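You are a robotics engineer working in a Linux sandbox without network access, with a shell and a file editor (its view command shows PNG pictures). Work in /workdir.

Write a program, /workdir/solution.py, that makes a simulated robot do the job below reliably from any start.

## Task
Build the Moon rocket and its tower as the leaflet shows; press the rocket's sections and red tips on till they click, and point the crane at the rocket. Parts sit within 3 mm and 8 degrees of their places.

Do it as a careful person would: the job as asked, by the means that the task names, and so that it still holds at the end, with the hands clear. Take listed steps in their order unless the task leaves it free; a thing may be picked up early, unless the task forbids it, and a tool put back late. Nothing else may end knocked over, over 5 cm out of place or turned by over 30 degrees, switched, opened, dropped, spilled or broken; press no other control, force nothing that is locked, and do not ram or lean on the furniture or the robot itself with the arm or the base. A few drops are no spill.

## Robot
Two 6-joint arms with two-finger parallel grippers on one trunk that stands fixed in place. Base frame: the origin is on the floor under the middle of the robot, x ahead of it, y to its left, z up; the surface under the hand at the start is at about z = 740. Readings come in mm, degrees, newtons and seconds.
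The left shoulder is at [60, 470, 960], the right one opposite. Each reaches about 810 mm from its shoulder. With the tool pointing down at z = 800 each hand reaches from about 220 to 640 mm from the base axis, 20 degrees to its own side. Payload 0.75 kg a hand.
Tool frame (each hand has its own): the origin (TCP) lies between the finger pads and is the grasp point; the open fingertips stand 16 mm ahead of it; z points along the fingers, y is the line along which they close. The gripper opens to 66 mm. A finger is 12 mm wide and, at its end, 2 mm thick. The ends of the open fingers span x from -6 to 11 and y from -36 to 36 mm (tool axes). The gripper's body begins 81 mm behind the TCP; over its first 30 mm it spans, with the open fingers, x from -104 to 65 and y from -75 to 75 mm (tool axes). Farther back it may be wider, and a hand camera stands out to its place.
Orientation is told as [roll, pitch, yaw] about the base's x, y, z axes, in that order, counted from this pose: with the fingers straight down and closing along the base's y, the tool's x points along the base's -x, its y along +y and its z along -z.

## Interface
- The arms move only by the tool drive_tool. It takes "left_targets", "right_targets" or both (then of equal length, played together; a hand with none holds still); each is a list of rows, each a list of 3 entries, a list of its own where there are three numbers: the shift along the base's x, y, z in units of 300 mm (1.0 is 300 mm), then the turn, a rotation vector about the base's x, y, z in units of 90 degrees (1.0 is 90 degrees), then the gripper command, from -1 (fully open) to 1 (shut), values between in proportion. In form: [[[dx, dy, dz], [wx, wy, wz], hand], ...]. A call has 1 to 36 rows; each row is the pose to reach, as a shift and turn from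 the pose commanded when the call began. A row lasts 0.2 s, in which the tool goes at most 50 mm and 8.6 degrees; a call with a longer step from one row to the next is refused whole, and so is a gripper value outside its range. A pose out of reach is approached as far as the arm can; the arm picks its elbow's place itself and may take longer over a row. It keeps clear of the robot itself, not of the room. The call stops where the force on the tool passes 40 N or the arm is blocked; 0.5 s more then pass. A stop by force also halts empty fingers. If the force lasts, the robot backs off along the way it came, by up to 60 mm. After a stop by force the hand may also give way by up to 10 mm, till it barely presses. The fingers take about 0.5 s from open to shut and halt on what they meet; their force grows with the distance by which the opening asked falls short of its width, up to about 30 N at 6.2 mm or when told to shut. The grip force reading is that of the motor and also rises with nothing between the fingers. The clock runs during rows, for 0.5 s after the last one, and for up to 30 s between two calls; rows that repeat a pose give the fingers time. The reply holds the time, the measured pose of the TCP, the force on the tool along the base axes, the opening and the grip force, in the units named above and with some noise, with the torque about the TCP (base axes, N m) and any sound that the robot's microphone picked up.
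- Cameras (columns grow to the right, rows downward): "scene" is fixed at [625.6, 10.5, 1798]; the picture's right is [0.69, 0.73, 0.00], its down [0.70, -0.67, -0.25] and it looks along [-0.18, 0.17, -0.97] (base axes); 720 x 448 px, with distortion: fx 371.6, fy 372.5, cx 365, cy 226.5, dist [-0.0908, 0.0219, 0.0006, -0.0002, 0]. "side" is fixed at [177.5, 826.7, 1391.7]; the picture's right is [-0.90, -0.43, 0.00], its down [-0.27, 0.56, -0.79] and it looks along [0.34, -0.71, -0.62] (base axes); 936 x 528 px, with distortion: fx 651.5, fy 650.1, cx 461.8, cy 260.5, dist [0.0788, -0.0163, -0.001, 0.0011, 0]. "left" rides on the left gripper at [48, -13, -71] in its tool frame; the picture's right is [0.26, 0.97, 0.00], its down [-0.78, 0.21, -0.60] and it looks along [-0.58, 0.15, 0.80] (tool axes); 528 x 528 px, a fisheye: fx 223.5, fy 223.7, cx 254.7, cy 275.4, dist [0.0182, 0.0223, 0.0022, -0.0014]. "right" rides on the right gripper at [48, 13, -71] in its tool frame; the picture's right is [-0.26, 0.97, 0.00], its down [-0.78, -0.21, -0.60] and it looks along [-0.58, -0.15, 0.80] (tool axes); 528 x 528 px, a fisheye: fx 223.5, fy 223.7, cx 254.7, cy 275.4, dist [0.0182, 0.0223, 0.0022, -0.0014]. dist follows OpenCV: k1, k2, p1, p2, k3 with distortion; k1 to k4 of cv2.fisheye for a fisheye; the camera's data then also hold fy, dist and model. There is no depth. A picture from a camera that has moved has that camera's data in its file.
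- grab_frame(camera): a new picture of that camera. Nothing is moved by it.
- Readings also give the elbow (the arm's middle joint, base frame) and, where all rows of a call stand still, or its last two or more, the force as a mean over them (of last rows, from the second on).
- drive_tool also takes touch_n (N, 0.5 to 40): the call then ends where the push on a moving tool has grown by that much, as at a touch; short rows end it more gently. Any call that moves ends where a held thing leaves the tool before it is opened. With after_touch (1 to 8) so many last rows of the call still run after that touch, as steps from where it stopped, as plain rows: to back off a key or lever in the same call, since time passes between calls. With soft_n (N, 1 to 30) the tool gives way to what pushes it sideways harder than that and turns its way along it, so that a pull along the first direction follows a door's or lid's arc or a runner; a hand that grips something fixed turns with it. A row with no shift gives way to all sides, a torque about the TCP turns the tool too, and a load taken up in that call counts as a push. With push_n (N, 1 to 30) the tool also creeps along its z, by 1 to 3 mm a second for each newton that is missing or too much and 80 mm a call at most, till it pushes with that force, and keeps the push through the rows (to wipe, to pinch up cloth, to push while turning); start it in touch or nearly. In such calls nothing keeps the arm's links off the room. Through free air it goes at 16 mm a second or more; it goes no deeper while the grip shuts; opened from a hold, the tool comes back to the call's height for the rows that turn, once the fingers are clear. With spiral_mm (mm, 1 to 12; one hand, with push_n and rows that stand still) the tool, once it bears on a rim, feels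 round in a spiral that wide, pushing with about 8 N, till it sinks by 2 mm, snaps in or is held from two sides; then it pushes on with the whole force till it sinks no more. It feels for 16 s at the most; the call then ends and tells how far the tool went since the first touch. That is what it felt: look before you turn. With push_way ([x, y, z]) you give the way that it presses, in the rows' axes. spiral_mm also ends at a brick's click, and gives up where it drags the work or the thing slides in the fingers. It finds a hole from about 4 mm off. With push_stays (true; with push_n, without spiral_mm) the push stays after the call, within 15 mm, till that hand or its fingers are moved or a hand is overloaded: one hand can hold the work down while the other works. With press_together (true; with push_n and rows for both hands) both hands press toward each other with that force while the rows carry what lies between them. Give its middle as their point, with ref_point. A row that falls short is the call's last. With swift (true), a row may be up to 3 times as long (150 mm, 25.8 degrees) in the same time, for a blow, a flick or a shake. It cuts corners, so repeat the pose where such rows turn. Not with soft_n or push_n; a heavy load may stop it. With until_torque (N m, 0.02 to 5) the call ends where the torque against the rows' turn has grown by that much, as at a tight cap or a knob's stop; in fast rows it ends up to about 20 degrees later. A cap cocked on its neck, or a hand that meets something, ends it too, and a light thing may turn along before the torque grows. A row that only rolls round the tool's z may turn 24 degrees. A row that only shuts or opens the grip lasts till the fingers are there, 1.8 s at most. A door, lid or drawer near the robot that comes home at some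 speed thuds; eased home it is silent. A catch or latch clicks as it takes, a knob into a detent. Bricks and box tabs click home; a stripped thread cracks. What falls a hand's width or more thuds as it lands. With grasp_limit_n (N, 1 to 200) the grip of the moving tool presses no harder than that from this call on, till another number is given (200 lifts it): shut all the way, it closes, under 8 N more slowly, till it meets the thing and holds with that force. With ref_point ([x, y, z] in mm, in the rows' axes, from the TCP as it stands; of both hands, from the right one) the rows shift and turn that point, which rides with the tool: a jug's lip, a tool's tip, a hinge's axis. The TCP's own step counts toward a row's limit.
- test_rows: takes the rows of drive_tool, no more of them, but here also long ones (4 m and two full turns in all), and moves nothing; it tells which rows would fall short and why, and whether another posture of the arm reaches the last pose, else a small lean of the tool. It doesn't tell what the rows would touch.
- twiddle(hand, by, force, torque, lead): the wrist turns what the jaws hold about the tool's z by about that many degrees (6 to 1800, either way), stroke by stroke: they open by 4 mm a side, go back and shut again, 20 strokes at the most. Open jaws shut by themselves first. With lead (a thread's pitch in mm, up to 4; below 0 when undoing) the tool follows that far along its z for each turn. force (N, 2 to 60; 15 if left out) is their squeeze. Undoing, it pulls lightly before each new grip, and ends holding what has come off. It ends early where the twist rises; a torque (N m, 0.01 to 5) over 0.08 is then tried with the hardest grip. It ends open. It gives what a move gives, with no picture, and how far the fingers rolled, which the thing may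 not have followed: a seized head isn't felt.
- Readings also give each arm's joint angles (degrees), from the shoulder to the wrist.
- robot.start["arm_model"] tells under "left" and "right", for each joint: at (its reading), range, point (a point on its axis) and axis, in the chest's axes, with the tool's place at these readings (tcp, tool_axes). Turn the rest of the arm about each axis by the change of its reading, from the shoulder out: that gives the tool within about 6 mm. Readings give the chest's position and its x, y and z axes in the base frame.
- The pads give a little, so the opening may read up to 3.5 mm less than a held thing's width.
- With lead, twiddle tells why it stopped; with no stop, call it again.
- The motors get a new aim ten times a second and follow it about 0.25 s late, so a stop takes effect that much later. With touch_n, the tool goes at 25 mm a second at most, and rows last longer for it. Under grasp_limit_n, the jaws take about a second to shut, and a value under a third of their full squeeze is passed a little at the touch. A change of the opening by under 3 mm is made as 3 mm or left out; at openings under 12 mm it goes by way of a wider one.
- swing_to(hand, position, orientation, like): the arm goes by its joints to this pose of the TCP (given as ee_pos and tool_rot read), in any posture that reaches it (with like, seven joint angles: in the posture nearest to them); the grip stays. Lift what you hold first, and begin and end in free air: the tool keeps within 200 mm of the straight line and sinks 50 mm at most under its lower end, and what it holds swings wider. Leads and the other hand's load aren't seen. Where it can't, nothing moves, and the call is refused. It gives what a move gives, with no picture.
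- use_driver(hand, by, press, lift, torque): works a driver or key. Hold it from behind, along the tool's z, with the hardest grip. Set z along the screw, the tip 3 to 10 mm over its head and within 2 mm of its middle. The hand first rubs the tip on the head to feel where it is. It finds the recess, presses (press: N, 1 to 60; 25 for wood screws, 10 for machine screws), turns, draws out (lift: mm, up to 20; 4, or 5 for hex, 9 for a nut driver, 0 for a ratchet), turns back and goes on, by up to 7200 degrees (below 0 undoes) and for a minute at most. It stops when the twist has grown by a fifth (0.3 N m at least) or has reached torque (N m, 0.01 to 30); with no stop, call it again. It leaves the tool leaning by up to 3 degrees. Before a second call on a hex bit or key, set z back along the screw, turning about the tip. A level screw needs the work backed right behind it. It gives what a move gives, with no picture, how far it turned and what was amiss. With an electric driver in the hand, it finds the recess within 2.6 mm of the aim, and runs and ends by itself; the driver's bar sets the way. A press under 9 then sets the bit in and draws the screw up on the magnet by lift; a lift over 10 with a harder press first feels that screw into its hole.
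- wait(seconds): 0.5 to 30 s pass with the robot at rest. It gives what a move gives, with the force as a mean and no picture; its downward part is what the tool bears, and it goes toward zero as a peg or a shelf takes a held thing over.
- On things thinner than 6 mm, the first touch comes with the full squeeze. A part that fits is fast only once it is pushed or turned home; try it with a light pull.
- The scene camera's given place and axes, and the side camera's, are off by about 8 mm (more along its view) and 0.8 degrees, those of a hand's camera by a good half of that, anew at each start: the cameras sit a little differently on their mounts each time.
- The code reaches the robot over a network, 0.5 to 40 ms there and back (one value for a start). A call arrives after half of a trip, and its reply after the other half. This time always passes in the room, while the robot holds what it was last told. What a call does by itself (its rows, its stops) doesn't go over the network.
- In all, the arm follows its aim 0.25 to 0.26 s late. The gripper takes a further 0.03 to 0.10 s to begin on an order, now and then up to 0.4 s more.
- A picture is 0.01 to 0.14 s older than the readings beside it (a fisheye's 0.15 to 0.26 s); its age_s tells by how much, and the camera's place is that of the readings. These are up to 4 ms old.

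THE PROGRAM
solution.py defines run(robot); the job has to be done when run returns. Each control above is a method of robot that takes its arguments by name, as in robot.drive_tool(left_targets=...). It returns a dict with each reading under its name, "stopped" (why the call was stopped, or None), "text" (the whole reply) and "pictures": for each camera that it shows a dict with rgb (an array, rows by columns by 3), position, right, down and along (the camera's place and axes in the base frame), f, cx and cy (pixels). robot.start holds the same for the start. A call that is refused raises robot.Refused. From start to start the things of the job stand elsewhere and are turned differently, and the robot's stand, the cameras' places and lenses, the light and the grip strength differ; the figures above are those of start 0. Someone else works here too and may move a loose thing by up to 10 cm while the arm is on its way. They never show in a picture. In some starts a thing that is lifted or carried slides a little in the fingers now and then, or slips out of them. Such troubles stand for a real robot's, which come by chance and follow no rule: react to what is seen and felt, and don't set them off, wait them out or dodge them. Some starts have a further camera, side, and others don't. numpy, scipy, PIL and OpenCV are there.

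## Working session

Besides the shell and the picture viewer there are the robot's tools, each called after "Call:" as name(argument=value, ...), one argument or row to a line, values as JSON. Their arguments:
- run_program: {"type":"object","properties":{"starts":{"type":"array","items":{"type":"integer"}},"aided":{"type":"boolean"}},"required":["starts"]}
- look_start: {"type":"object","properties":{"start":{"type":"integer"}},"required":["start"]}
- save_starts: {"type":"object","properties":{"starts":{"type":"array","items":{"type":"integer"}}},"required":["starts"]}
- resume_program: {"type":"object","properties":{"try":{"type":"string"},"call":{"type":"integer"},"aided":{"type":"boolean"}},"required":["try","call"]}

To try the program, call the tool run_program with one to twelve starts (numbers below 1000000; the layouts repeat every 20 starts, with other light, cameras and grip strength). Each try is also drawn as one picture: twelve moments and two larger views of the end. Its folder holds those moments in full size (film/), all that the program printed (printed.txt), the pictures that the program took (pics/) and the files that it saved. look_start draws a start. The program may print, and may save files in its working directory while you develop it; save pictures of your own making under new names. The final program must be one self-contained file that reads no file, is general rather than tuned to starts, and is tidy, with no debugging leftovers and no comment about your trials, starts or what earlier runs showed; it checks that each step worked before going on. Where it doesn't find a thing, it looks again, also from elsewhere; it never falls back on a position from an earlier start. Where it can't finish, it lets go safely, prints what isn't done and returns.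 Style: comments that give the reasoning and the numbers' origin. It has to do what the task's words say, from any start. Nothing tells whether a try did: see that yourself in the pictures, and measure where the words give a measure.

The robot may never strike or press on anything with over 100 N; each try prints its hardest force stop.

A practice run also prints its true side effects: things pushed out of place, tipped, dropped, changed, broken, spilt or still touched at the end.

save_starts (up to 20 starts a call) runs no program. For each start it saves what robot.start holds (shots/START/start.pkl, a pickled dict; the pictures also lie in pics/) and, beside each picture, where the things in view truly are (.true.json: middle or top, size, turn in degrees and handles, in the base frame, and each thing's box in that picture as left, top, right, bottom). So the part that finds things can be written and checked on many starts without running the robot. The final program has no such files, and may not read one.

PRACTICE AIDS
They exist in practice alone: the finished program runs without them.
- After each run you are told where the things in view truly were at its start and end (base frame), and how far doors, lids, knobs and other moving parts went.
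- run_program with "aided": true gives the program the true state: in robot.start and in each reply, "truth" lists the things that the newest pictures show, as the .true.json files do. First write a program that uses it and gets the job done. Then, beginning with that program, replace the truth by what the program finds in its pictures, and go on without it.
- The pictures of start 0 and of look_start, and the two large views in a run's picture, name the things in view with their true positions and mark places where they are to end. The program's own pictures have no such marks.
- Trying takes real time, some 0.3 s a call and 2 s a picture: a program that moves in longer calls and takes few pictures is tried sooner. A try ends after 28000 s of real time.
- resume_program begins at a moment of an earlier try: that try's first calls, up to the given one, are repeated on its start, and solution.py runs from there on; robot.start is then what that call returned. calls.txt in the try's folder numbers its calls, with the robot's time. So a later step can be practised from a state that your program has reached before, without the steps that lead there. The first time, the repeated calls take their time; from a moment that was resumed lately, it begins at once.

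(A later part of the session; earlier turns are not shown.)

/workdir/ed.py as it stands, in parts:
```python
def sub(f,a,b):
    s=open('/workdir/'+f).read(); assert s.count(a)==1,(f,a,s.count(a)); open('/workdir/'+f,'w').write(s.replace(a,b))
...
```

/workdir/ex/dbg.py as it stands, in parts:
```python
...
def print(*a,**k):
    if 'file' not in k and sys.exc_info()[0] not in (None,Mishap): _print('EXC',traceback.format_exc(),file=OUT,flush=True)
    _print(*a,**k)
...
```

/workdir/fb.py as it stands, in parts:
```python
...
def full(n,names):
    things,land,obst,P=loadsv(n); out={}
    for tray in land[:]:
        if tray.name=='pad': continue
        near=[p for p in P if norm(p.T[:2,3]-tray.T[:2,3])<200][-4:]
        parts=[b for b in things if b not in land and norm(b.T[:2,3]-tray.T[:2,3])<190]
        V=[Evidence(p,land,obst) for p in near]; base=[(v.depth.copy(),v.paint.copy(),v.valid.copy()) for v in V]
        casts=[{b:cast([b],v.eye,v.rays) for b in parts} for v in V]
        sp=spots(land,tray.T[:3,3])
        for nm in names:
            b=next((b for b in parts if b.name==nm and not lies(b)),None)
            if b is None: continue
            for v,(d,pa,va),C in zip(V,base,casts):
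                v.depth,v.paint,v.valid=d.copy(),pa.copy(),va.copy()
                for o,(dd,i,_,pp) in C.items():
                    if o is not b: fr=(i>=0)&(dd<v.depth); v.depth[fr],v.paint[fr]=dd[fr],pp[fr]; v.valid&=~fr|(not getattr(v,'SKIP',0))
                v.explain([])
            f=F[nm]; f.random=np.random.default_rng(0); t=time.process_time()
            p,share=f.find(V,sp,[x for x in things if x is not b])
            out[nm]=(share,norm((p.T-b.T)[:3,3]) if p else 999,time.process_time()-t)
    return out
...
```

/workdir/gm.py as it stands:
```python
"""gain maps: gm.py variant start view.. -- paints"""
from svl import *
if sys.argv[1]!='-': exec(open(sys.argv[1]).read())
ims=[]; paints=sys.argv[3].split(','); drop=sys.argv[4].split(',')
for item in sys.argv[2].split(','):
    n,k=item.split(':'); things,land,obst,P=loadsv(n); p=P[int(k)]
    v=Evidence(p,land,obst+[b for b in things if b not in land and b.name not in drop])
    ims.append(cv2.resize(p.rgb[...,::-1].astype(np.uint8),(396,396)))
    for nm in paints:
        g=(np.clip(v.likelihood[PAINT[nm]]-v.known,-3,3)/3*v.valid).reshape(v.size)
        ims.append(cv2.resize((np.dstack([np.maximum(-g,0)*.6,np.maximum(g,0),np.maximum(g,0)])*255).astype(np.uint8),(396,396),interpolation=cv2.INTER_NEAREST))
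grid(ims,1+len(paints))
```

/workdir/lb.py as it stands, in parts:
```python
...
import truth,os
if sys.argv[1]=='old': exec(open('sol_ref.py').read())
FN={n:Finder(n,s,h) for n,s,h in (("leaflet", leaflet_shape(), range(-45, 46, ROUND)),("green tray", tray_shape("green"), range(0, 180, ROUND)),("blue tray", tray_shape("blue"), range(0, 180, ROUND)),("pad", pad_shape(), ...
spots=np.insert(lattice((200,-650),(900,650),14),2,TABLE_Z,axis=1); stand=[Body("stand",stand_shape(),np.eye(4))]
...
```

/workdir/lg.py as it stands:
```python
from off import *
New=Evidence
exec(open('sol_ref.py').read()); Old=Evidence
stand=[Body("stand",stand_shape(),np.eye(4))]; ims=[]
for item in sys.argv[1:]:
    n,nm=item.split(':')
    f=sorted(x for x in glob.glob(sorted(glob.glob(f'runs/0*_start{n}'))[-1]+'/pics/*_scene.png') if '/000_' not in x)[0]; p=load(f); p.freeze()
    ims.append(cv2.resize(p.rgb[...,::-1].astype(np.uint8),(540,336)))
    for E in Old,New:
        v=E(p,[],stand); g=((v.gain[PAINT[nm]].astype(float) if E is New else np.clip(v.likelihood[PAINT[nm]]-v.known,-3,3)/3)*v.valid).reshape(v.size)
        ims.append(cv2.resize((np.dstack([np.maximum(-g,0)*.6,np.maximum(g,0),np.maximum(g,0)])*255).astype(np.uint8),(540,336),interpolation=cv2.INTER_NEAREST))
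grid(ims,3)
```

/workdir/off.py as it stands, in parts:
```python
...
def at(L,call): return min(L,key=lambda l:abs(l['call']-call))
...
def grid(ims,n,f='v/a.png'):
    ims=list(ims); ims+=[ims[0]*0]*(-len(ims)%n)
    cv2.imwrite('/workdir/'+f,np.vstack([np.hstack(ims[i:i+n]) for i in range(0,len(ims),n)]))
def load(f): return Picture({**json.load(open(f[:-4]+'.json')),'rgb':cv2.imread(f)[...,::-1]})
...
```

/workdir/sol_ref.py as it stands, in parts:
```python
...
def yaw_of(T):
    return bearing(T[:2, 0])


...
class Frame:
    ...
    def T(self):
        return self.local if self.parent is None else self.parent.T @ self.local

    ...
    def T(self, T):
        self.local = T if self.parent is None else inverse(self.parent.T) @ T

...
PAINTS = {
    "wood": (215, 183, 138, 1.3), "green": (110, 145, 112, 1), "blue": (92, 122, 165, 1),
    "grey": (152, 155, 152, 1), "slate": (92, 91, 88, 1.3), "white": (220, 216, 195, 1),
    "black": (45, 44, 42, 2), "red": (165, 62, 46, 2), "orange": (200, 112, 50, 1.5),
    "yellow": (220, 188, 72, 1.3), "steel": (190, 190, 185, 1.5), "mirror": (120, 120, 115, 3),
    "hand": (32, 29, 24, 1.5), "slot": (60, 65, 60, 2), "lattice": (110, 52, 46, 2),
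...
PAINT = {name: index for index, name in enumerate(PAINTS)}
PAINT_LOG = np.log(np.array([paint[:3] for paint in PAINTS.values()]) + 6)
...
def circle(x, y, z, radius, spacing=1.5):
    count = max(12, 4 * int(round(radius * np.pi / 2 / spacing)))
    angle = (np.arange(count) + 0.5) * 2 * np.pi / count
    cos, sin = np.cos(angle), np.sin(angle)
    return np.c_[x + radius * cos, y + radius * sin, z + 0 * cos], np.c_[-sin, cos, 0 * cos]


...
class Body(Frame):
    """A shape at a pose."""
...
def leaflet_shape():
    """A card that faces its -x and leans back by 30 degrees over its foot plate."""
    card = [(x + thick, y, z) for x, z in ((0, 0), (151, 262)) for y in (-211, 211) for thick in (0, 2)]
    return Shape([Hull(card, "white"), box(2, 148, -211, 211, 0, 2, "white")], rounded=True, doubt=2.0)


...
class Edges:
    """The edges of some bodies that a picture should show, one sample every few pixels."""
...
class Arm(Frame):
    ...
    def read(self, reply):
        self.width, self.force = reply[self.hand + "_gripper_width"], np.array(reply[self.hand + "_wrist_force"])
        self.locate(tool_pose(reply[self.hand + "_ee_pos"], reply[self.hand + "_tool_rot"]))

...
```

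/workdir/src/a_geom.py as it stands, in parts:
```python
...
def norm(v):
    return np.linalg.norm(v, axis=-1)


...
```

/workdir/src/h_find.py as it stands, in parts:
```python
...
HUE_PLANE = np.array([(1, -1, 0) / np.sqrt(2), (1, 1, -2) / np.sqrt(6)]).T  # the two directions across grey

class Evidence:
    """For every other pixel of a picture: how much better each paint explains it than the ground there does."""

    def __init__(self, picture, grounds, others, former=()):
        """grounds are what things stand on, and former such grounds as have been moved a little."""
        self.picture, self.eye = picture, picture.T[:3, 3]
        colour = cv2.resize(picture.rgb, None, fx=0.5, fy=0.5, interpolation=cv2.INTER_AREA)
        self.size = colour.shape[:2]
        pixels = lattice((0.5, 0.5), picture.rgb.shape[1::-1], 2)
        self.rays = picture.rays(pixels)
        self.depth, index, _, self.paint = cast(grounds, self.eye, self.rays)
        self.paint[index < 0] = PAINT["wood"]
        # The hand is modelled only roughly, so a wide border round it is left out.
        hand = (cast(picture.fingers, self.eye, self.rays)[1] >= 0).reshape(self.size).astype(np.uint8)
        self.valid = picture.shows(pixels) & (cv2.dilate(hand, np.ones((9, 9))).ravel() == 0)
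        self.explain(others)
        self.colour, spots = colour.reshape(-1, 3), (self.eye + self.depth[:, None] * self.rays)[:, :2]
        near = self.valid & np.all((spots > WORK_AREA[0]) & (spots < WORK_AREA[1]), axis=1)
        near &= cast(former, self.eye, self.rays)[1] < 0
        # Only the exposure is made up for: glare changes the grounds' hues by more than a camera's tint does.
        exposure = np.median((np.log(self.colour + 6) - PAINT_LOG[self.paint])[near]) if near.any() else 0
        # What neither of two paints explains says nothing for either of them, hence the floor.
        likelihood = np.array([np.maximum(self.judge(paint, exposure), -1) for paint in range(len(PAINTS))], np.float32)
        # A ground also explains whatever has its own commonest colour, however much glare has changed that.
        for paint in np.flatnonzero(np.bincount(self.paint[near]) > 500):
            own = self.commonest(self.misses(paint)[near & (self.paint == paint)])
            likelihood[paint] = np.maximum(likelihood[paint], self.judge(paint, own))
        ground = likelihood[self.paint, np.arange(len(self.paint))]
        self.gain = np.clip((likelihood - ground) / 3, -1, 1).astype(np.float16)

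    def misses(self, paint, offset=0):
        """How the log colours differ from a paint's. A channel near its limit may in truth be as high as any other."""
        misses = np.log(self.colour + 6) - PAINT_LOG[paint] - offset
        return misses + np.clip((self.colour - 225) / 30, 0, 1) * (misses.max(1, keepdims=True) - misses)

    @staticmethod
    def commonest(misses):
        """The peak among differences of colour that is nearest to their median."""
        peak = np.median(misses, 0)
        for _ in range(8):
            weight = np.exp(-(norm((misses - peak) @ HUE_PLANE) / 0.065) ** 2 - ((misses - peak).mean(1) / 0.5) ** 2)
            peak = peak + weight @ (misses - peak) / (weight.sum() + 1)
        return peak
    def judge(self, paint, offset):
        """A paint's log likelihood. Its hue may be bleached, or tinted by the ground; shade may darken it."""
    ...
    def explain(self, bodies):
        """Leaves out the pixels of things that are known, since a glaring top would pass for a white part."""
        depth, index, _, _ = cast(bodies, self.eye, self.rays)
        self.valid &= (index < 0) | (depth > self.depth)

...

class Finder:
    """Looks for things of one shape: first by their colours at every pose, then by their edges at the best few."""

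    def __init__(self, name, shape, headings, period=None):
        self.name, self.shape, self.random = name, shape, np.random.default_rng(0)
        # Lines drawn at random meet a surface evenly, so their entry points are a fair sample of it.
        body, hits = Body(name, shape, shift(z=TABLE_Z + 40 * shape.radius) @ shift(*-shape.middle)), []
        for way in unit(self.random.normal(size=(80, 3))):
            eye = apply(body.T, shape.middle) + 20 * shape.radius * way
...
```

View /workdir/v/a.png

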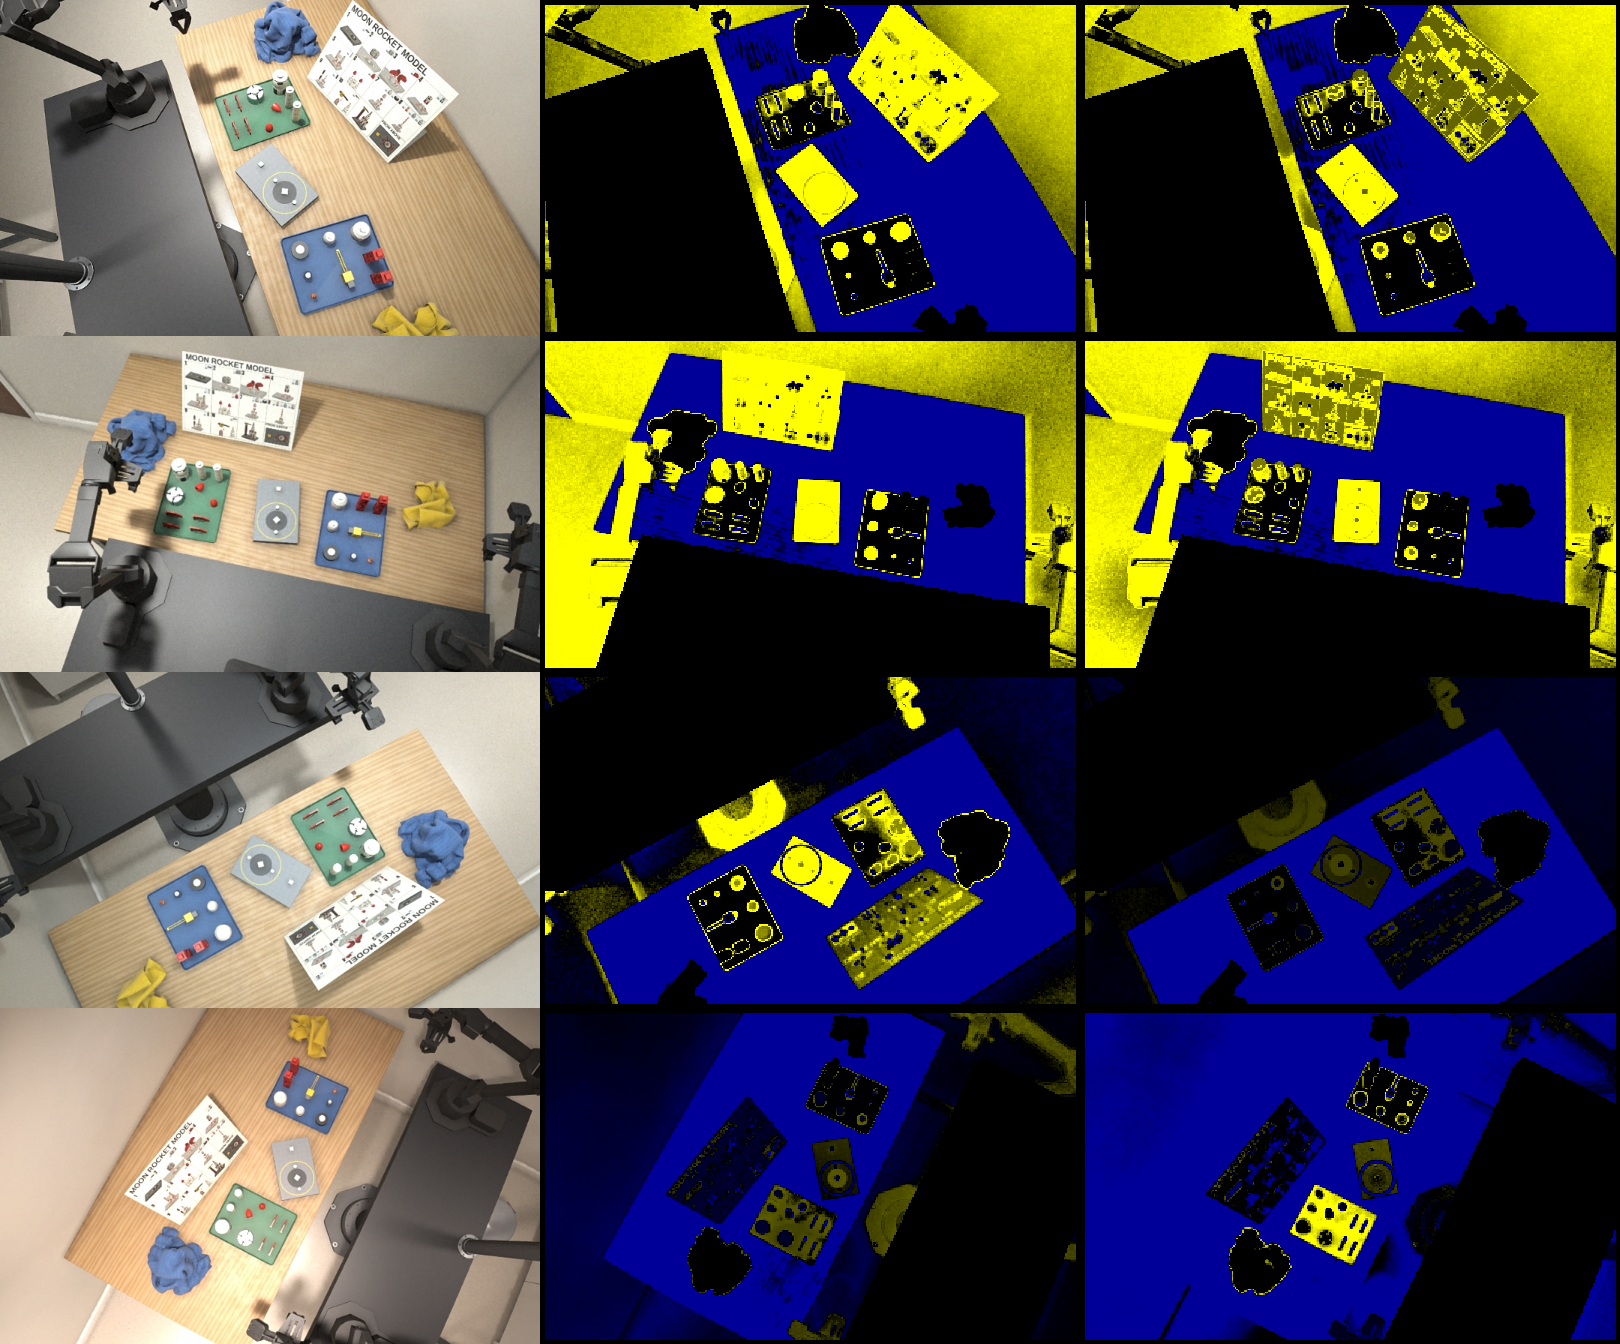

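```bash
cd /workdir && export OMP_NUM_THREADS=1 && python - <<'E'
from ed import sub
f='src/h_find.py'
sub(f,'''        """How the log colours differ from a paint's. A channel near its limit may in truth be as high as any other."""
        misses = np.log(self.colour + 6) - PAINT_LOG[paint] - offset
        return misses + np.clip((self.colour - 225) / 30, 0, 1) * (misses.max(1, keepdims=True) - misses)

    @staticmethod
    def commonest(misses):
        """The peak among differences of colour that is nearest to their median."""
        peak = np.median(misses, 0)
''','''        """How the log colours differ from a paint's. A channel near its limit may in truth be up to a fifth higher."""
        misses = np.log(self.colour + 6) - PAINT_LOG[paint] - offset
        return np.minimum(misses + 0.2 * np.clip((self.colour - 225) / 30, 0, 1), misses.max(1, keepdims=True))

    def commonest(self, paint, where):
        """The peak among a ground's misses. It is sought from the colourful side, as the room's floor is pale."""
        misses = self.misses(paint)[where]
        strength = misses @ HUE_PLANE @ (PAINT_LOG[paint] @ HUE_PLANE)
        peak = np.median(misses[strength >= np.median(strength)], 0)
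''')
sub(f,"own = self.commonest(self.misses(paint)[near & (self.paint == paint)])","own = self.commonest(paint, near & (self.paint == paint))")
s=open('cb.py').read()
s=s.replace("""                v.depth,v.paint,v.valid=d.copy(),pa.copy(),va.copy()
                for o,(dd,i,_,pp) in C.items():
                    if o is not b: fr=(i>=0)&(dd<v.depth); v.depth[fr],v.paint[fr]=dd[fr],pp[fr]; v.valid&=~fr|(not getattr(v,'SKIP',0))
                v.explain([])
""","""                v.valid=va.copy()
                for o,(dd,i,_,pp) in C.items():
                    if o is not b: v.valid&=~((i>=0)&(dd<v.depth))
""");open('cb.py','w').write(s)
s=open('fb.py').read()
s=s.replace("""                v.depth,v.paint,v.valid=d.copy(),pa.copy(),va.copy()
                for o,(dd,i,_,pp) in C.items():
                    if o is not b: fr=(i>=0)&(dd<v.depth); v.depth[fr],v.paint[fr]=dd[fr],pp[fr]; v.valid&=~fr|(not getattr(v,'SKIP',0))
                v.explain([])
""","""                v.valid=va.copy()
                for o,(dd,i,_,pp) in C.items():
                    if o is not b: v.valid&=~((i>=0)&(dd<v.depth))
""");open('fb.py','w').write(s)
s=open('lb.py').read()
s=s.replace("if sys.argv[1]=='old': exec(open('sol_ref.py').read())","exec(open('sol_ref.py' if sys.argv[1]=='old' else 'var/%s.py'%sys.argv[1]).read())");open('lb.py','w').write(s)
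E
cat > var/tb.py <<'E'
import inspect
_s=open('src/h_find.py').read(); _s=_s[_s.index('class Evidence:'):_s.index('class Finder:')]
_s=_s.replace("        # What neither of two","""        if (near&(index<0)).sum()>500:
            t=self.commonest(PAINT['wood'],near&(index<0)); exposure=exposure+0.7*(t-t.mean())
        # What neither of two""")
exec(_s)
E
(python lb.py v0 > lb_a.txt & python lb.py tb > lb_b.txt; wait); paste lb_a.txt lb_b.txt | grep "<<<" | cut -c1-170;  (python cb.py var/v0.py > cba.txt & python cb.py var/tb.py > cbb.txt; wait); tail cba.txt cbb.txt
```

```text
5 0.97 0.77 0.87 0.74 pad off 14 yaw -120 cpu 1.5   <<<	5 0.97 0.77 0.87 0.73 pad off 14 yaw -120 cpu 1.6   <<<
21 0.93 0.75 0.90 0.95 pad off 8 yaw 175 cpu 1.4   <<<	21 0.93 0.80 0.90 0.95 pad off 8 yaw 175 cpu 1.4 
51 0.59 0.87 0.85 0.94 pad off 10 yaw -16 cpu 1.5   <<<	51 0.61 0.87 0.85 0.94 pad off 10 yaw -16 cpu 1.5   <<<
60 0.58 0.84 0.87 0.93 pad off 17 yaw 18 cpu 1.6   <<<	60 0.84 0.83 0.85 0.93 pad off 17 yaw 18 cpu 1.5 
79 0.81 0.83 0.86 0.93 pad off 17 yaw -78 cpu 1.4 	79 0.66 0.83 0.88 0.93 pad off 17 yaw -78 cpu 1.5   <<<
86 0.70 0.90 0.83 0.96 pad off 25 yaw 11 cpu 1.2   <<<	86 0.49 0.90 0.84 0.96 pad off 25 yaw 11 cpu 1.4   <<<
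89 0.87 0.78 0.40 0.35 pad off 7 yaw -153 cpu 1.9   <<<	89 0.86 0.77 0.40 0.35 pad off 7 yaw -153 cpu 1.9   <<<
91 0.96 0.83 0.88 0.93 pad off 17 yaw -16 cpu 1.3 	91 0.96 0.71 0.91 0.93 pad off 17 yaw -16 cpu 1.3   <<<
107 0.54 0.88 0.80 0.95 pad off 11 yaw -121 cpu 1.4   <<<	107 0.94 0.87 0.85 0.95 pad off 11 yaw -121 cpu 1.3 
105 0.70 0.93 0.88 0.95 pad off 18 yaw -121 cpu 1.3   <<<	105 0.95 0.91 0.89 0.95 pad off 18 yaw -121 cpu 1.3 
33316 0.80 0.86 0.89 0.91 pad off 17 yaw -71 cpu 1.6 	33316 0.70 0.86 0.89 0.91 pad off 17 yaw -71 cpu 1.5   <<<
4511 0.92 0.91 0.86 0.95 pad off 5 yaw -16 cpu 1.5 	4511 0.73 0.91 0.86 0.95 pad off 5 yaw -16 cpu 1.5   <<<
==> cba.txt <==
 capsule n45 true mean 0.31 min 0.25 | false mean 0.05 max 0.08 | margin mean 0.28, <0: 0 76:0.23 130018:0.23 94:0.25 2310:0.25
  escape n44 true mean 0.40 min 0.25 | false mean 0.01 max 0.13 | margin mean 0.43, <0: 0 77704:0.20 94:0.31 76:0.31 33316:0.32
  second n45 true mean 0.63 min 0.31 | false mean 0.01 max 0.61 | margin mean 0.65, <0: 1 82:-0.05 81:0.08 93:0.08 87:0.11
   third n45 true mean 0.46 min 0.15 | false mean 0.05 max 0.43 | margin mean 0.40, <0: 4 82:-1.00 93:-1.00 74:-1.00 94:-1.00
   first n45 true mean 0.57 min 0.16 | false mean 0.26 max 0.63 | margin mean 0.35, <0: 4 96:-0.13 101:-0.10 81:-0.07 85:-0.00
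 booster n45 true mean 0.41 min -0.01 | false mean 0.27 max 1.04 | margin mean 0.18, <0: 7 93:-1.00 83:-0.58 101:-0.56 85:-0.42
    ring n45 true mean 0.85 min 0.74 | false mean -0.01 max 0.01 | margin mean 0.87, <0: 0 82:0.76 130018:0.77 12314:0.77 81:0.78
    tail n45 true mean 0.65 min 0.39 | false mean 0.05 max 0.39 | margin mean 0.61, <0: 0 81:0.24 1009:0.27 96:0.30 94:0.36

==> cbb.txt <==
 capsule n45 true mean 0.31 min 0.26 | false mean 0.05 max 0.08 | margin mean 0.28, <0: 0 130018:0.22 76:0.22 94:0.25 2310:0.26
  escape n44 true mean 0.42 min 0.29 | false mean 0.01 max 0.09 | margin mean 0.45, <0: 0 76:0.32 33316:0.34 61207:0.36 75:0.37
  second n45 true mean 0.64 min 0.45 | false mean -0.00 max 0.61 | margin mean 0.67, <0: 0 93:0.12 87:0.13 92:0.20 97:0.25
   third n45 true mean 0.44 min 0.27 | false mean 0.07 max 0.42 | margin mean 0.43, <0: 2 82:-1.00 93:-1.00 100:0.17 33316:0.17
   first n45 true mean 0.61 min 0.45 | false mean 0.27 max 0.49 | margin mean 0.38, <0: 0 83:0.01 96:0.11 93:0.15 86:0.16
 booster n45 true mean 0.43 min -0.04 | false mean 0.23 max 1.02 | margin mean 0.25, <0: 6 93:-1.00 83:-0.67 1009:-0.27 101:-0.25
    ring n45 true mean 0.86 min 0.78 | false mean -0.01 max 0.01 | margin mean 0.87, <0: 0 12314:0.78 92:0.81 94:0.81 74:0.82
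    tail n45 true mean 0.68 min 0.57 | false mean 0.04 max 0.39 | margin mean 0.65, <0: 0 1009:0.27 83:0.33 85:0.46 96:0.49
```

```bash
cd /workdir && export OMP_NUM_THREADS=1 && head -20 src/a_geom.py; grep -n "ConvexHull" src/*.py; python - <<'E'
from ed import sub
f='src/h_find.py'
s=open(f).read()
a=s.index("        # Only the exposure is made up"); b=s.index("    def misses(")
s=s[:a]+'''        # A ground also explains whatever has its own commonest colour, however much glare has changed that.
        own = {paint: self.commonest(paint, near & (self.paint == paint))
               for paint in np.flatnonzero(np.bincount(self.paint[near]) > 500)}
        # The light's tint is read off the wood, on which it shows half as strongly again; the trays glare too much.
        tint = 0.7 * own.get(PAINT["wood"], np.zeros(3))
        exposure = np.median((np.log(self.colour + 6) - PAINT_LOG[self.paint])[near]) if own else 0
        # What neither of two paints explains says nothing for either of them, hence the floor.
        likelihood = np.maximum([self.judge(paint, tint - tint.mean() + exposure) for paint in range(len(PAINTS))], -1)
        for paint, offset in own.items():
            likelihood[paint] = np.maximum(likelihood[paint], self.judge(paint, offset))
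        ground = likelihood[self.paint, np.arange(len(self.paint))]
        self.gain = np.clip((likelihood - ground) / 3, -1, 1).astype(np.float16)
        # The room's floor is as pale as the parts, so only what lies between pixels of plain ground is looked at.
        plain = self.valid & (ground > 0) & (self.gain[PAINT["white"]] < 0.3) & (norm(spots) < 1300)
        plain = cv2.erode(plain.reshape(self.size).astype(np.uint8), np.ones((3, 3))).ravel() > 0
        for *outwards, offset in ConvexHull(spots[plain]).equations if plain.sum() > 500 else ():
            self.valid &= spots @ outwards + offset < 10

'''+s[b:]
open(f,'w').write(s)
E
sed -i 's/g=(np.clip(v.likelihood\[PAINT\[nm\]\]-v.known,-3,3)\/3\*v.valid)/g=(v.gain[PAINT[nm]].astype(float)*v.valid)/' gm.py; python lg.py 76:white 86:white 48:grey 77704:grey; cp v/a.png v/b.png; python gm.py - 83:11,82:4,1009:3,101:4 white,red,black booster,first,third,second; (python lb.py v0 > lb_a.txt & python cb.py var/v0.py > cba.txt; wait); grep "<<<" lb_a.txt; cat cba.txt
```

```text
"""Builds the Moon rocket and its tower from the parts in the two trays.

The arms' readings are some mm and degrees off, so every picture of a hand's camera is fitted to models of the
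kit, which places the parts and calibrates the arm at once. Each of the leaflet's steps is planned for whichever
hand can do it, is checked by sight, touch and sound, and is tried again from a fresh look if it didn't work.
"""

import collections
import contextlib
import functools
import itertools
import re

import cv2
import numpy as np
from scipy.ndimage import gaussian_filter1d
from scipy.spatial import ConvexHull
from scipy.spatial.transform import Rotation


src/a_geom.py:17:from scipy.spatial import ConvexHull
src/b_solids.py:91:        hull = ConvexHull(self.corners)
src/g_plan.py:166:        corners, costs = outline.body[ConvexHull(outline.body).vertices], []
src/g_plan.py:247:    outline = ConvexHull(np.vstack([apply(body.T, body.shape.solids[0].corners)[:, :2] for body in landmarks]))
5 0.97 0.77 0.87 0.73 pad off 14 yaw -120 cpu 1.8   <<<
21 0.72 0.80 0.90 0.95 pad off 8 yaw 175 cpu 1.5   <<<
45 0.59 0.86 0.88 0.90 pad off 12 yaw -121 cpu 1.3   <<<
89 0.87 0.77 0.40 0.35 pad off 7 yaw -153 cpu 1.9   <<<
91 0.96 0.71 0.91 0.93 pad off 17 yaw -16 cpu 1.3   <<<
99 0.61 0.83 0.81 0.94 pad off 20 yaw -78 cpu 1.4   <<<
 capsule n45 true mean 0.31 min 0.26 | false mean 0.05 max 0.08 | margin mean 0.28, <0: 0 130018:0.22 76:0.22 94:0.25 2310:0.26
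  escape n44 true mean 0.42 min 0.29 | false mean 0.01 max 0.09 | margin mean 0.45, <0: 0 76:0.32 33316:0.34 61207:0.36 75:0.37
  second n45 true mean 0.64 min 0.45 | false mean -0.00 max 0.61 | margin mean 0.67, <0: 0 93:0.12 87:0.13 92:0.20 97:0.25
   third n45 true mean 0.44 min 0.27 | false mean 0.07 max 0.42 | margin mean 0.43, <0: 2 82:-1.00 93:-1.00 100:0.17 33316:0.17
   first n45 true mean 0.61 min 0.45 | false mean 0.27 max 0.49 | margin mean 0.38, <0: 0 83:0.02 96:0.13 93:0.15 86:0.17
 booster n45 true mean 0.43 min -0.04 | false mean 0.20 max 1.02 | margin mean 0.28, <0: 5 93:-1.00 83:-0.67 101:-0.25 85:-0.14
    ring n45 true mean 0.86 min 0.78 | false mean -0.01 max 0.01 | margin mean 0.87, <0: 0 12314:0.78 92:0.81 94:0.81 74:0.82
    tail n45 true mean 0.68 min 0.57 | false mean 0.03 max 0.25 | margin mean 0.66, <0: 0 83:0.33 85:0.46 93:0.50 96:0.50
```

View /workdir/v/a.png

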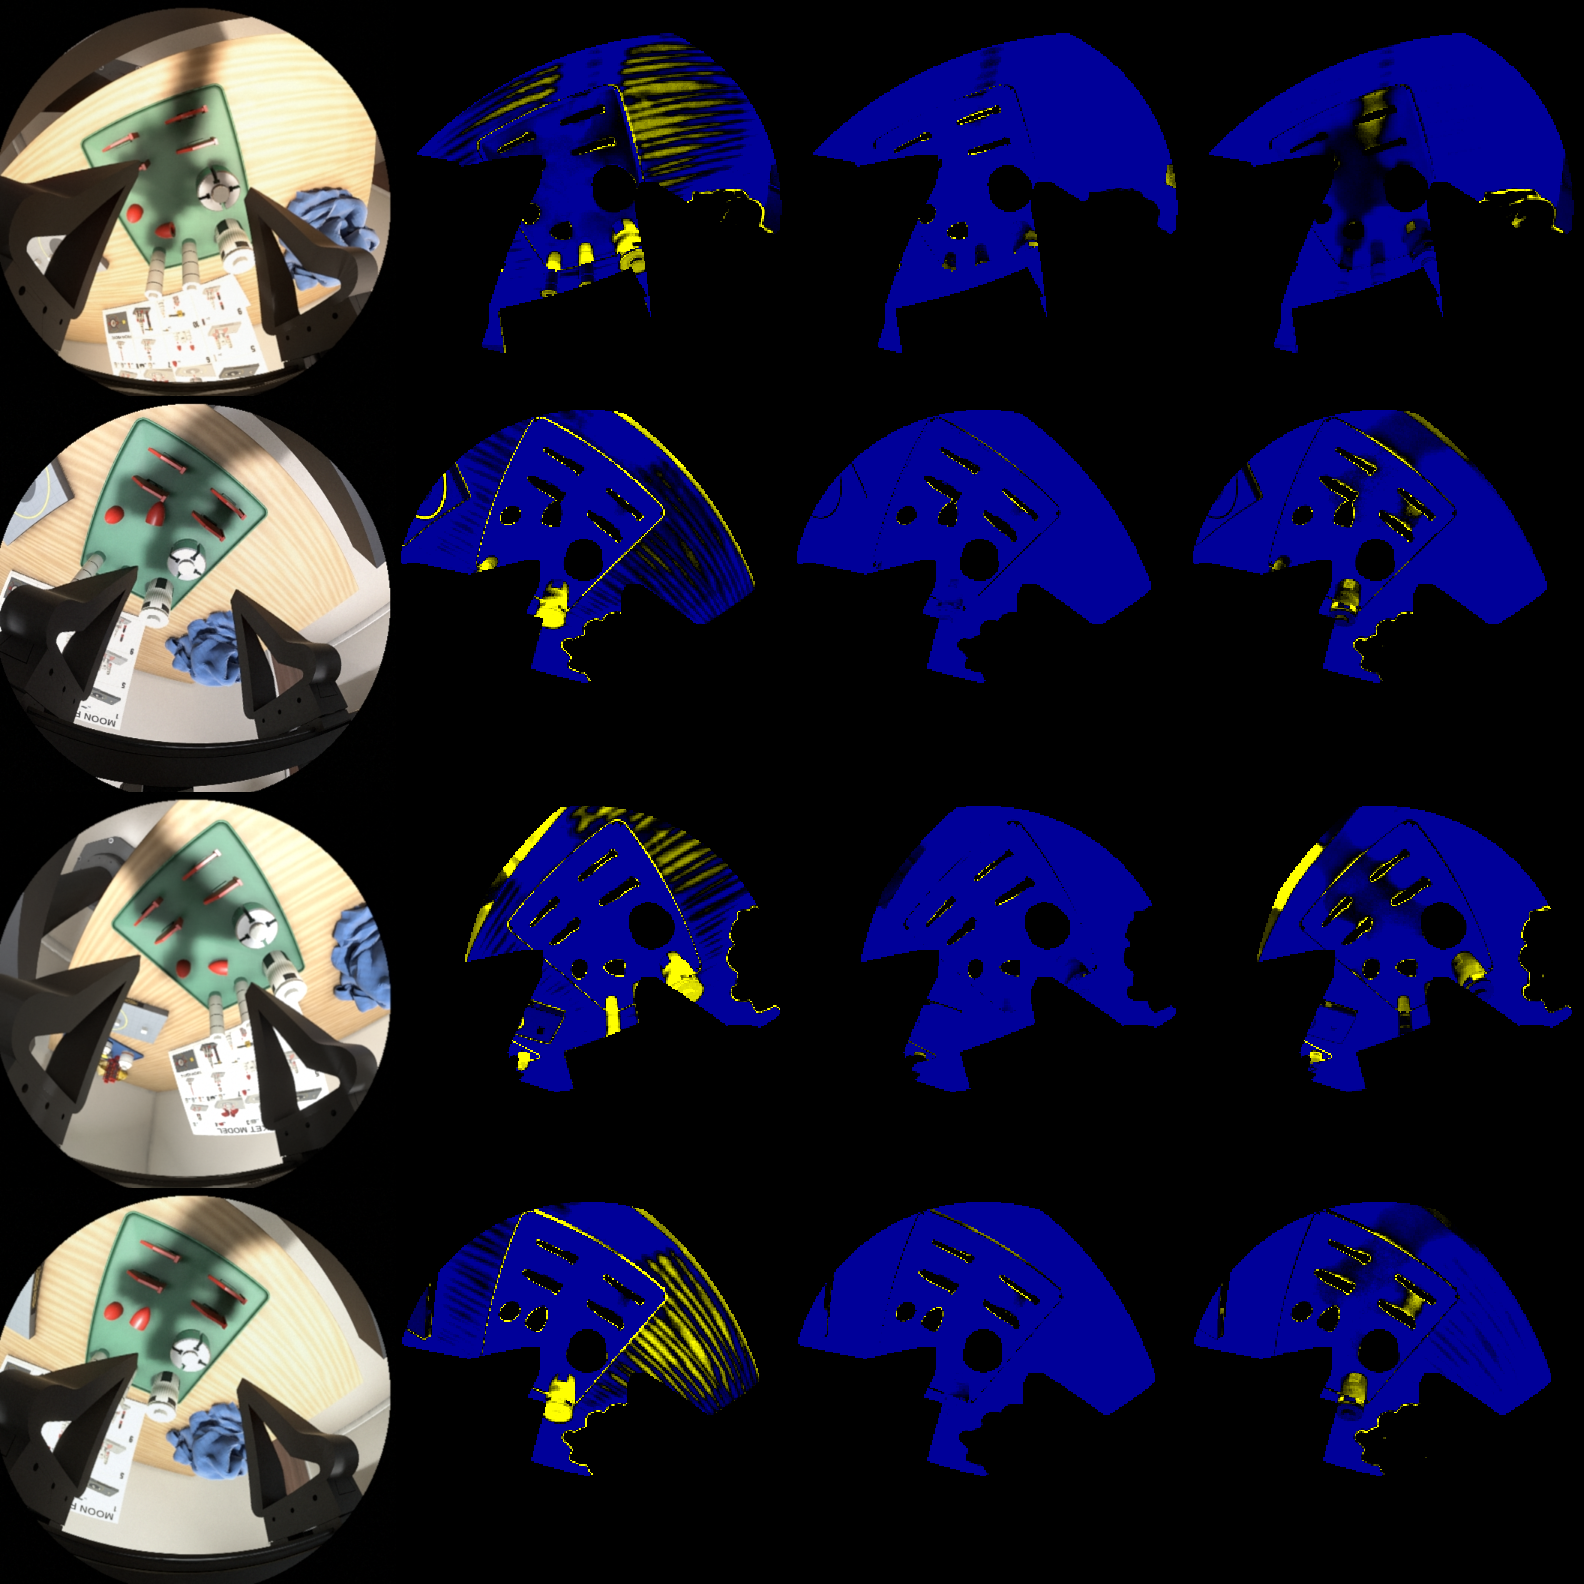

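View /workdir/v/b.png

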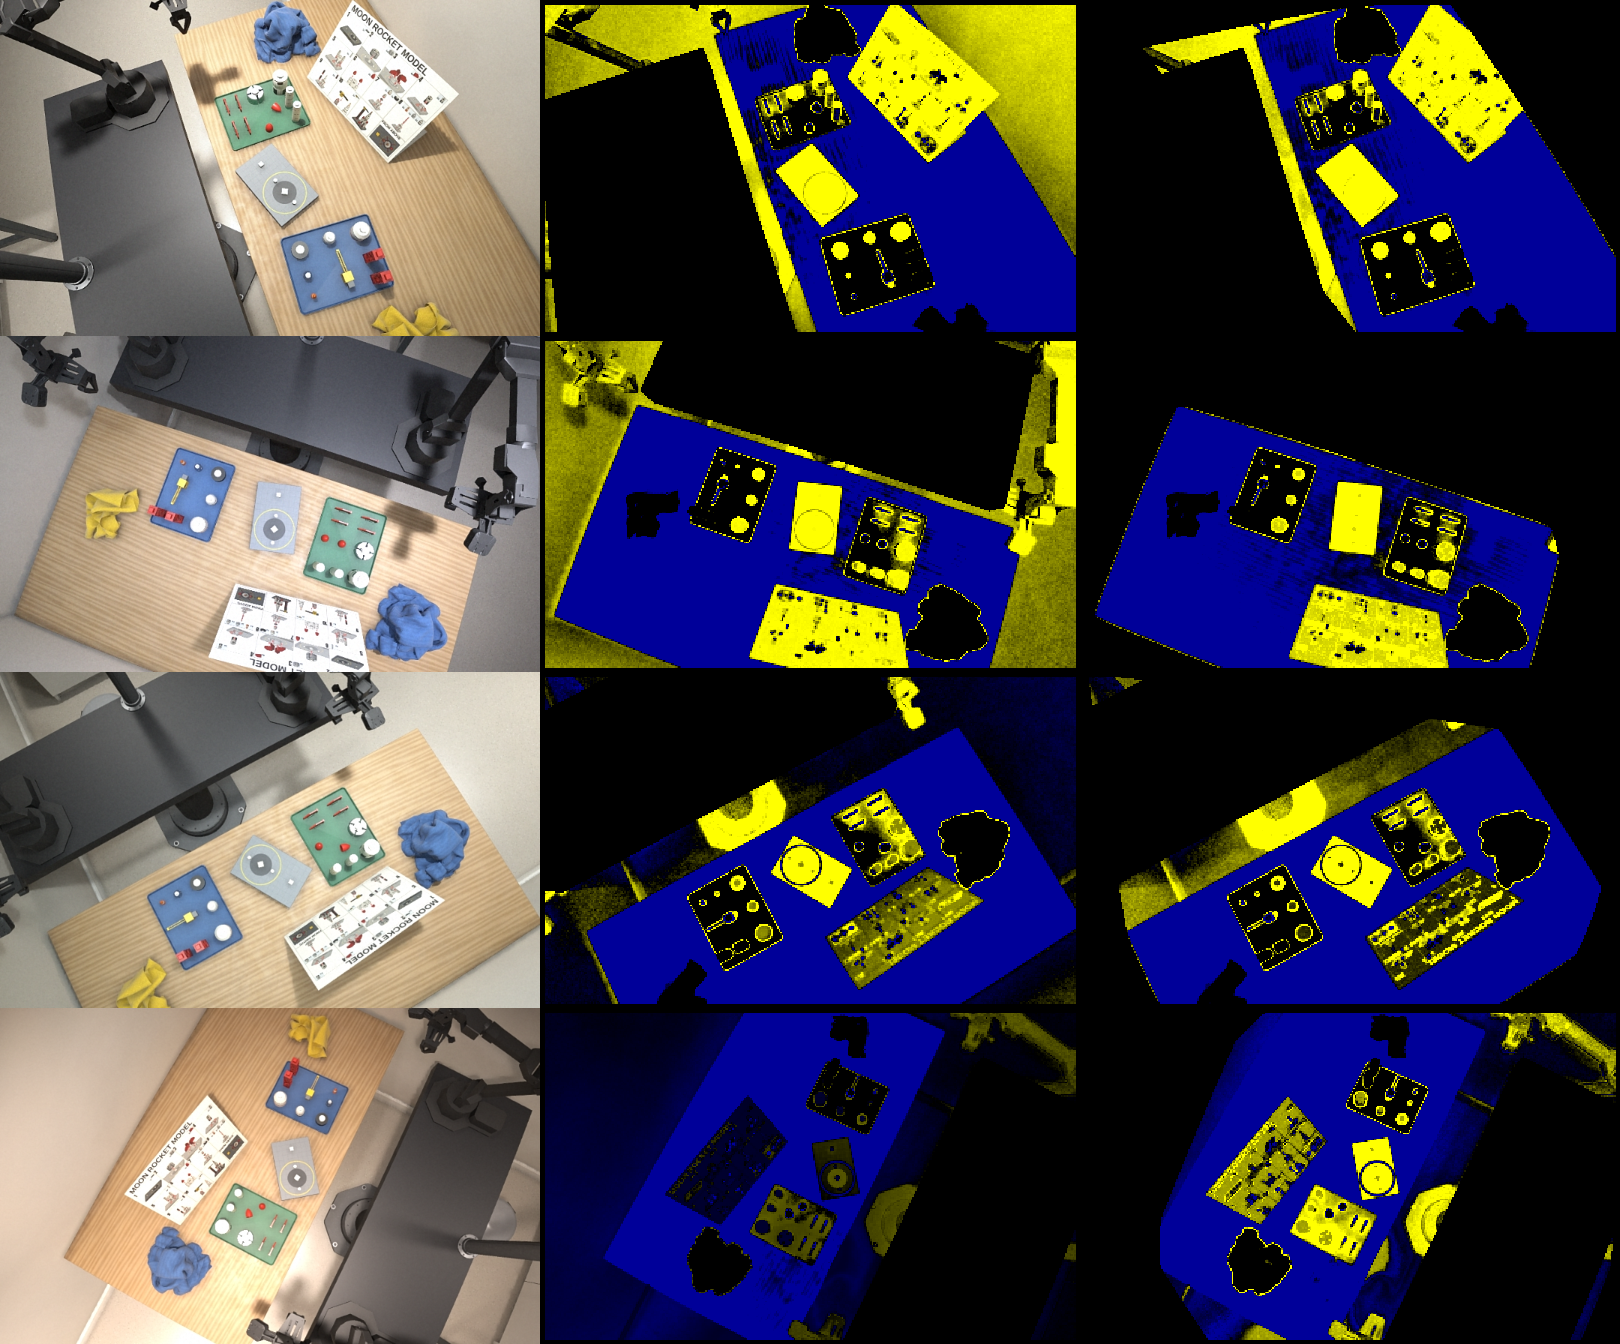

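```bash
cd /workdir && export OMP_NUM_THREADS=1 && mk(){ cat > var/$1.py <<E
_s=open('src/h_find.py').read(); _s=_s[_s.index('class Evidence:'):_s.index('class Finder:')]
assert '$2' in _s
exec(_s.replace('$2','$3'))
E
}; mk c3 "misses + 0.2 " "misses + 0.33 "; mk c6 "misses + 0.2 " "misses + 0.6 "; (python cb.py var/c3.py > cba.txt & python cb.py var/c6.py > cbb.txt; wait); cat cba.txt cbb.txt;  (python lb.py c3 > lb_a.txt & python lb.py c6 > lb_b.txt; wait); paste lb_a.txt lb_b.txt | grep "<<<" | cut -c1-170; python - <<'E'
from off import *
R=dict(pickle.load(open('lb_v0.pkl','rb'))); O=dict(pickle.load(open('lb_old.pkl','rb'))); ims=[]
for n in (45,99,21,5):
    f=sorted(x for x in glob.glob(sorted(glob.glob(f'runs/0[0-4]*_start{n}/pics/0[0-9][1-9]_scene.png'))[-1]))[0]; p=load(f)
    im=p.rgb[...,::-1].astype(np.uint8).copy()
    for D,c in ((R,(255,0,255)),(O,(0,255,0))):
        b=Body('l',leaflet_shape(),D[n]['leaflet'][1]); print(n,b.T[:2,3],yaw_of(b.T),D[n]['leaflet'][0])
        for u,v in Edges(p,[b],[b]).pixels: cv2.circle(im,(int(u),int(v)),1,c,-1)
    ims.append(cv2.resize(im,(720,448)))
grid(ims,2)
E
```

```text
 capsule n45 true mean 0.31 min 0.23 | false mean 0.05 max 0.07 | margin mean 0.28, <0: 0 76:0.19 130018:0.21 2310:0.24 94:0.24
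  escape n44 true mean 0.40 min 0.19 | false mean 0.02 max 0.42 | margin mean 0.42, <0: 0 2310:0.02 76:0.22 77704:0.27 33316:0.29
  second n45 true mean 0.60 min 0.37 | false mean -0.03 max 0.41 | margin mean 0.67, <0: 1 100:-0.02 82:0.21 74:0.25 97:0.25
   third n45 true mean 0.43 min 0.26 | false mean 0.06 max 0.41 | margin mean 0.46, <0: 1 82:-1.00 100:0.06 87:0.18 33316:0.20
   first n45 true mean 0.56 min 0.37 | false mean 0.13 max 0.72 | margin mean 0.46, <0: 0 85:0.01 96:0.02 83:0.11 86:0.17
 booster n45 true mean 0.44 min 0.04 | false mean 0.19 max 1.16 | margin mean 0.31, <0: 4 83:-0.50 85:-0.49 101:-0.21 93:-0.15
    ring n45 true mean 0.85 min 0.53 | false mean -0.01 max 0.00 | margin mean 0.86, <0: 0 100:0.54 12314:0.78 92:0.80 94:0.80
    tail n45 true mean 0.67 min 0.53 | false mean 0.04 max 0.39 | margin mean 0.64, <0: 0 85:0.31 96:0.37 83:0.40 101:0.50
 capsule n45 true mean 0.30 min 0.20 | false mean 0.05 max 0.08 | margin mean 0.27, <0: 0 76:0.15 130018:0.17 33316:0.20 94:0.24
  escape n44 true mean 0.39 min 0.14 | false mean 0.02 max 0.48 | margin mean 0.40, <0: 1 2310:-0.07 76:0.00 90:0.23 33316:0.27
  second n45 true mean 0.57 min 0.33 | false mean -0.03 max 0.41 | margin mean 0.64, <0: 0 100:0.00 74:0.24 82:0.24 87:0.24
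   third n45 true mean 0.42 min 0.26 | false mean 0.05 max 0.41 | margin mean 0.46, <0: 1 82:-1.00 100:0.08 102:0.21 81:0.22
   first n45 true mean 0.50 min 0.19 | false mean 0.09 max 0.49 | margin mean 0.45, <0: 0 81:0.09 96:0.14 82:0.14 86:0.16
 booster n45 true mean 0.43 min 0.03 | false mean 0.15 max 0.86 | margin mean 0.34, <0: 3 85:-0.16 93:-0.15 83:-0.11 107:0.07
    ring n45 true mean 0.83 min 0.53 | false mean -0.01 max 0.00 | margin mean 0.85, <0: 0 100:0.53 33316:0.69 76:0.69 12314:0.77
    tail n45 true mean 0.66 min 0.46 | false mean 0.02 max 0.20 | margin mean 0.65, <0: 0 81:0.35 96:0.42 1009:0.45 85:0.49
0 0.92 0.87 0.90 0.95 pad off 13 yaw 18 cpu 1.4 	0 0.61 0.86 0.90 0.95 pad off 13 yaw 18 cpu 1.7   <<<
5 0.97 0.77 0.87 0.74 pad off 14 yaw -120 cpu 1.9   <<<	5 0.97 0.77 0.87 0.74 pad off 14 yaw -120 cpu 2.1   <<<
26 0.91 0.85 0.86 0.95 pad off 18 yaw 12 cpu 1.6 	26 0.64 0.85 0.88 0.95 pad off 18 yaw 12 cpu 1.7   <<<
45 0.87 0.83 0.88 0.90 pad off 12 yaw -121 cpu 1.6 	45 0.64 0.84 0.88 0.90 pad off 12 yaw -121 cpu 1.6   <<<
70 0.94 0.88 0.80 0.94 pad off 21 yaw 33 cpu 1.7 	70 0.55 0.88 0.80 0.94 pad off 21 yaw 33 cpu 1.9   <<<
85 0.86 0.84 0.86 0.96 pad off 15 yaw -120 cpu 1.5 	85 0.75 0.84 0.86 0.96 pad off 15 yaw -120 cpu 1.5   <<<
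89 0.87 0.77 0.40 0.35 pad off 7 yaw -153 cpu 2.5   <<<	89 0.86 0.77 0.40 0.35 pad off 7 yaw -153 cpu 2.7   <<<
91 0.96 0.71 0.88 0.93 pad off 17 yaw -16 cpu 1.7   <<<	91 0.96 0.71 0.88 0.93 pad off 17 yaw -16 cpu 1.8   <<<
106 0.94 0.88 0.81 0.95 pad off 13 yaw 12 cpu 1.5 	106 0.72 0.88 0.81 0.95 pad off 13 yaw 12 cpu 1.8   <<<
45 [694.67 118.45] -13.889399196685764 0.5934977089242854
45 [686.03 126.74] -14.181242570997457 0.7422402159244265
99 [589.82 332.3 ] -6.379031712738903 0.6134816159782115
99 [597.46 328.45] -3.1814052337338787 0.8735281290885303
21 [634.94 217.56] 0.8348609921851493 0.7228637413394919
21 [613.5  195.34] 9.251578917392793 0.9330470427483897
5 [682.11 102.84] -9.263413862468695 0.9655172413793104
5 [682.12 102.86] -9.276610779426402 0.9655172413793104
```

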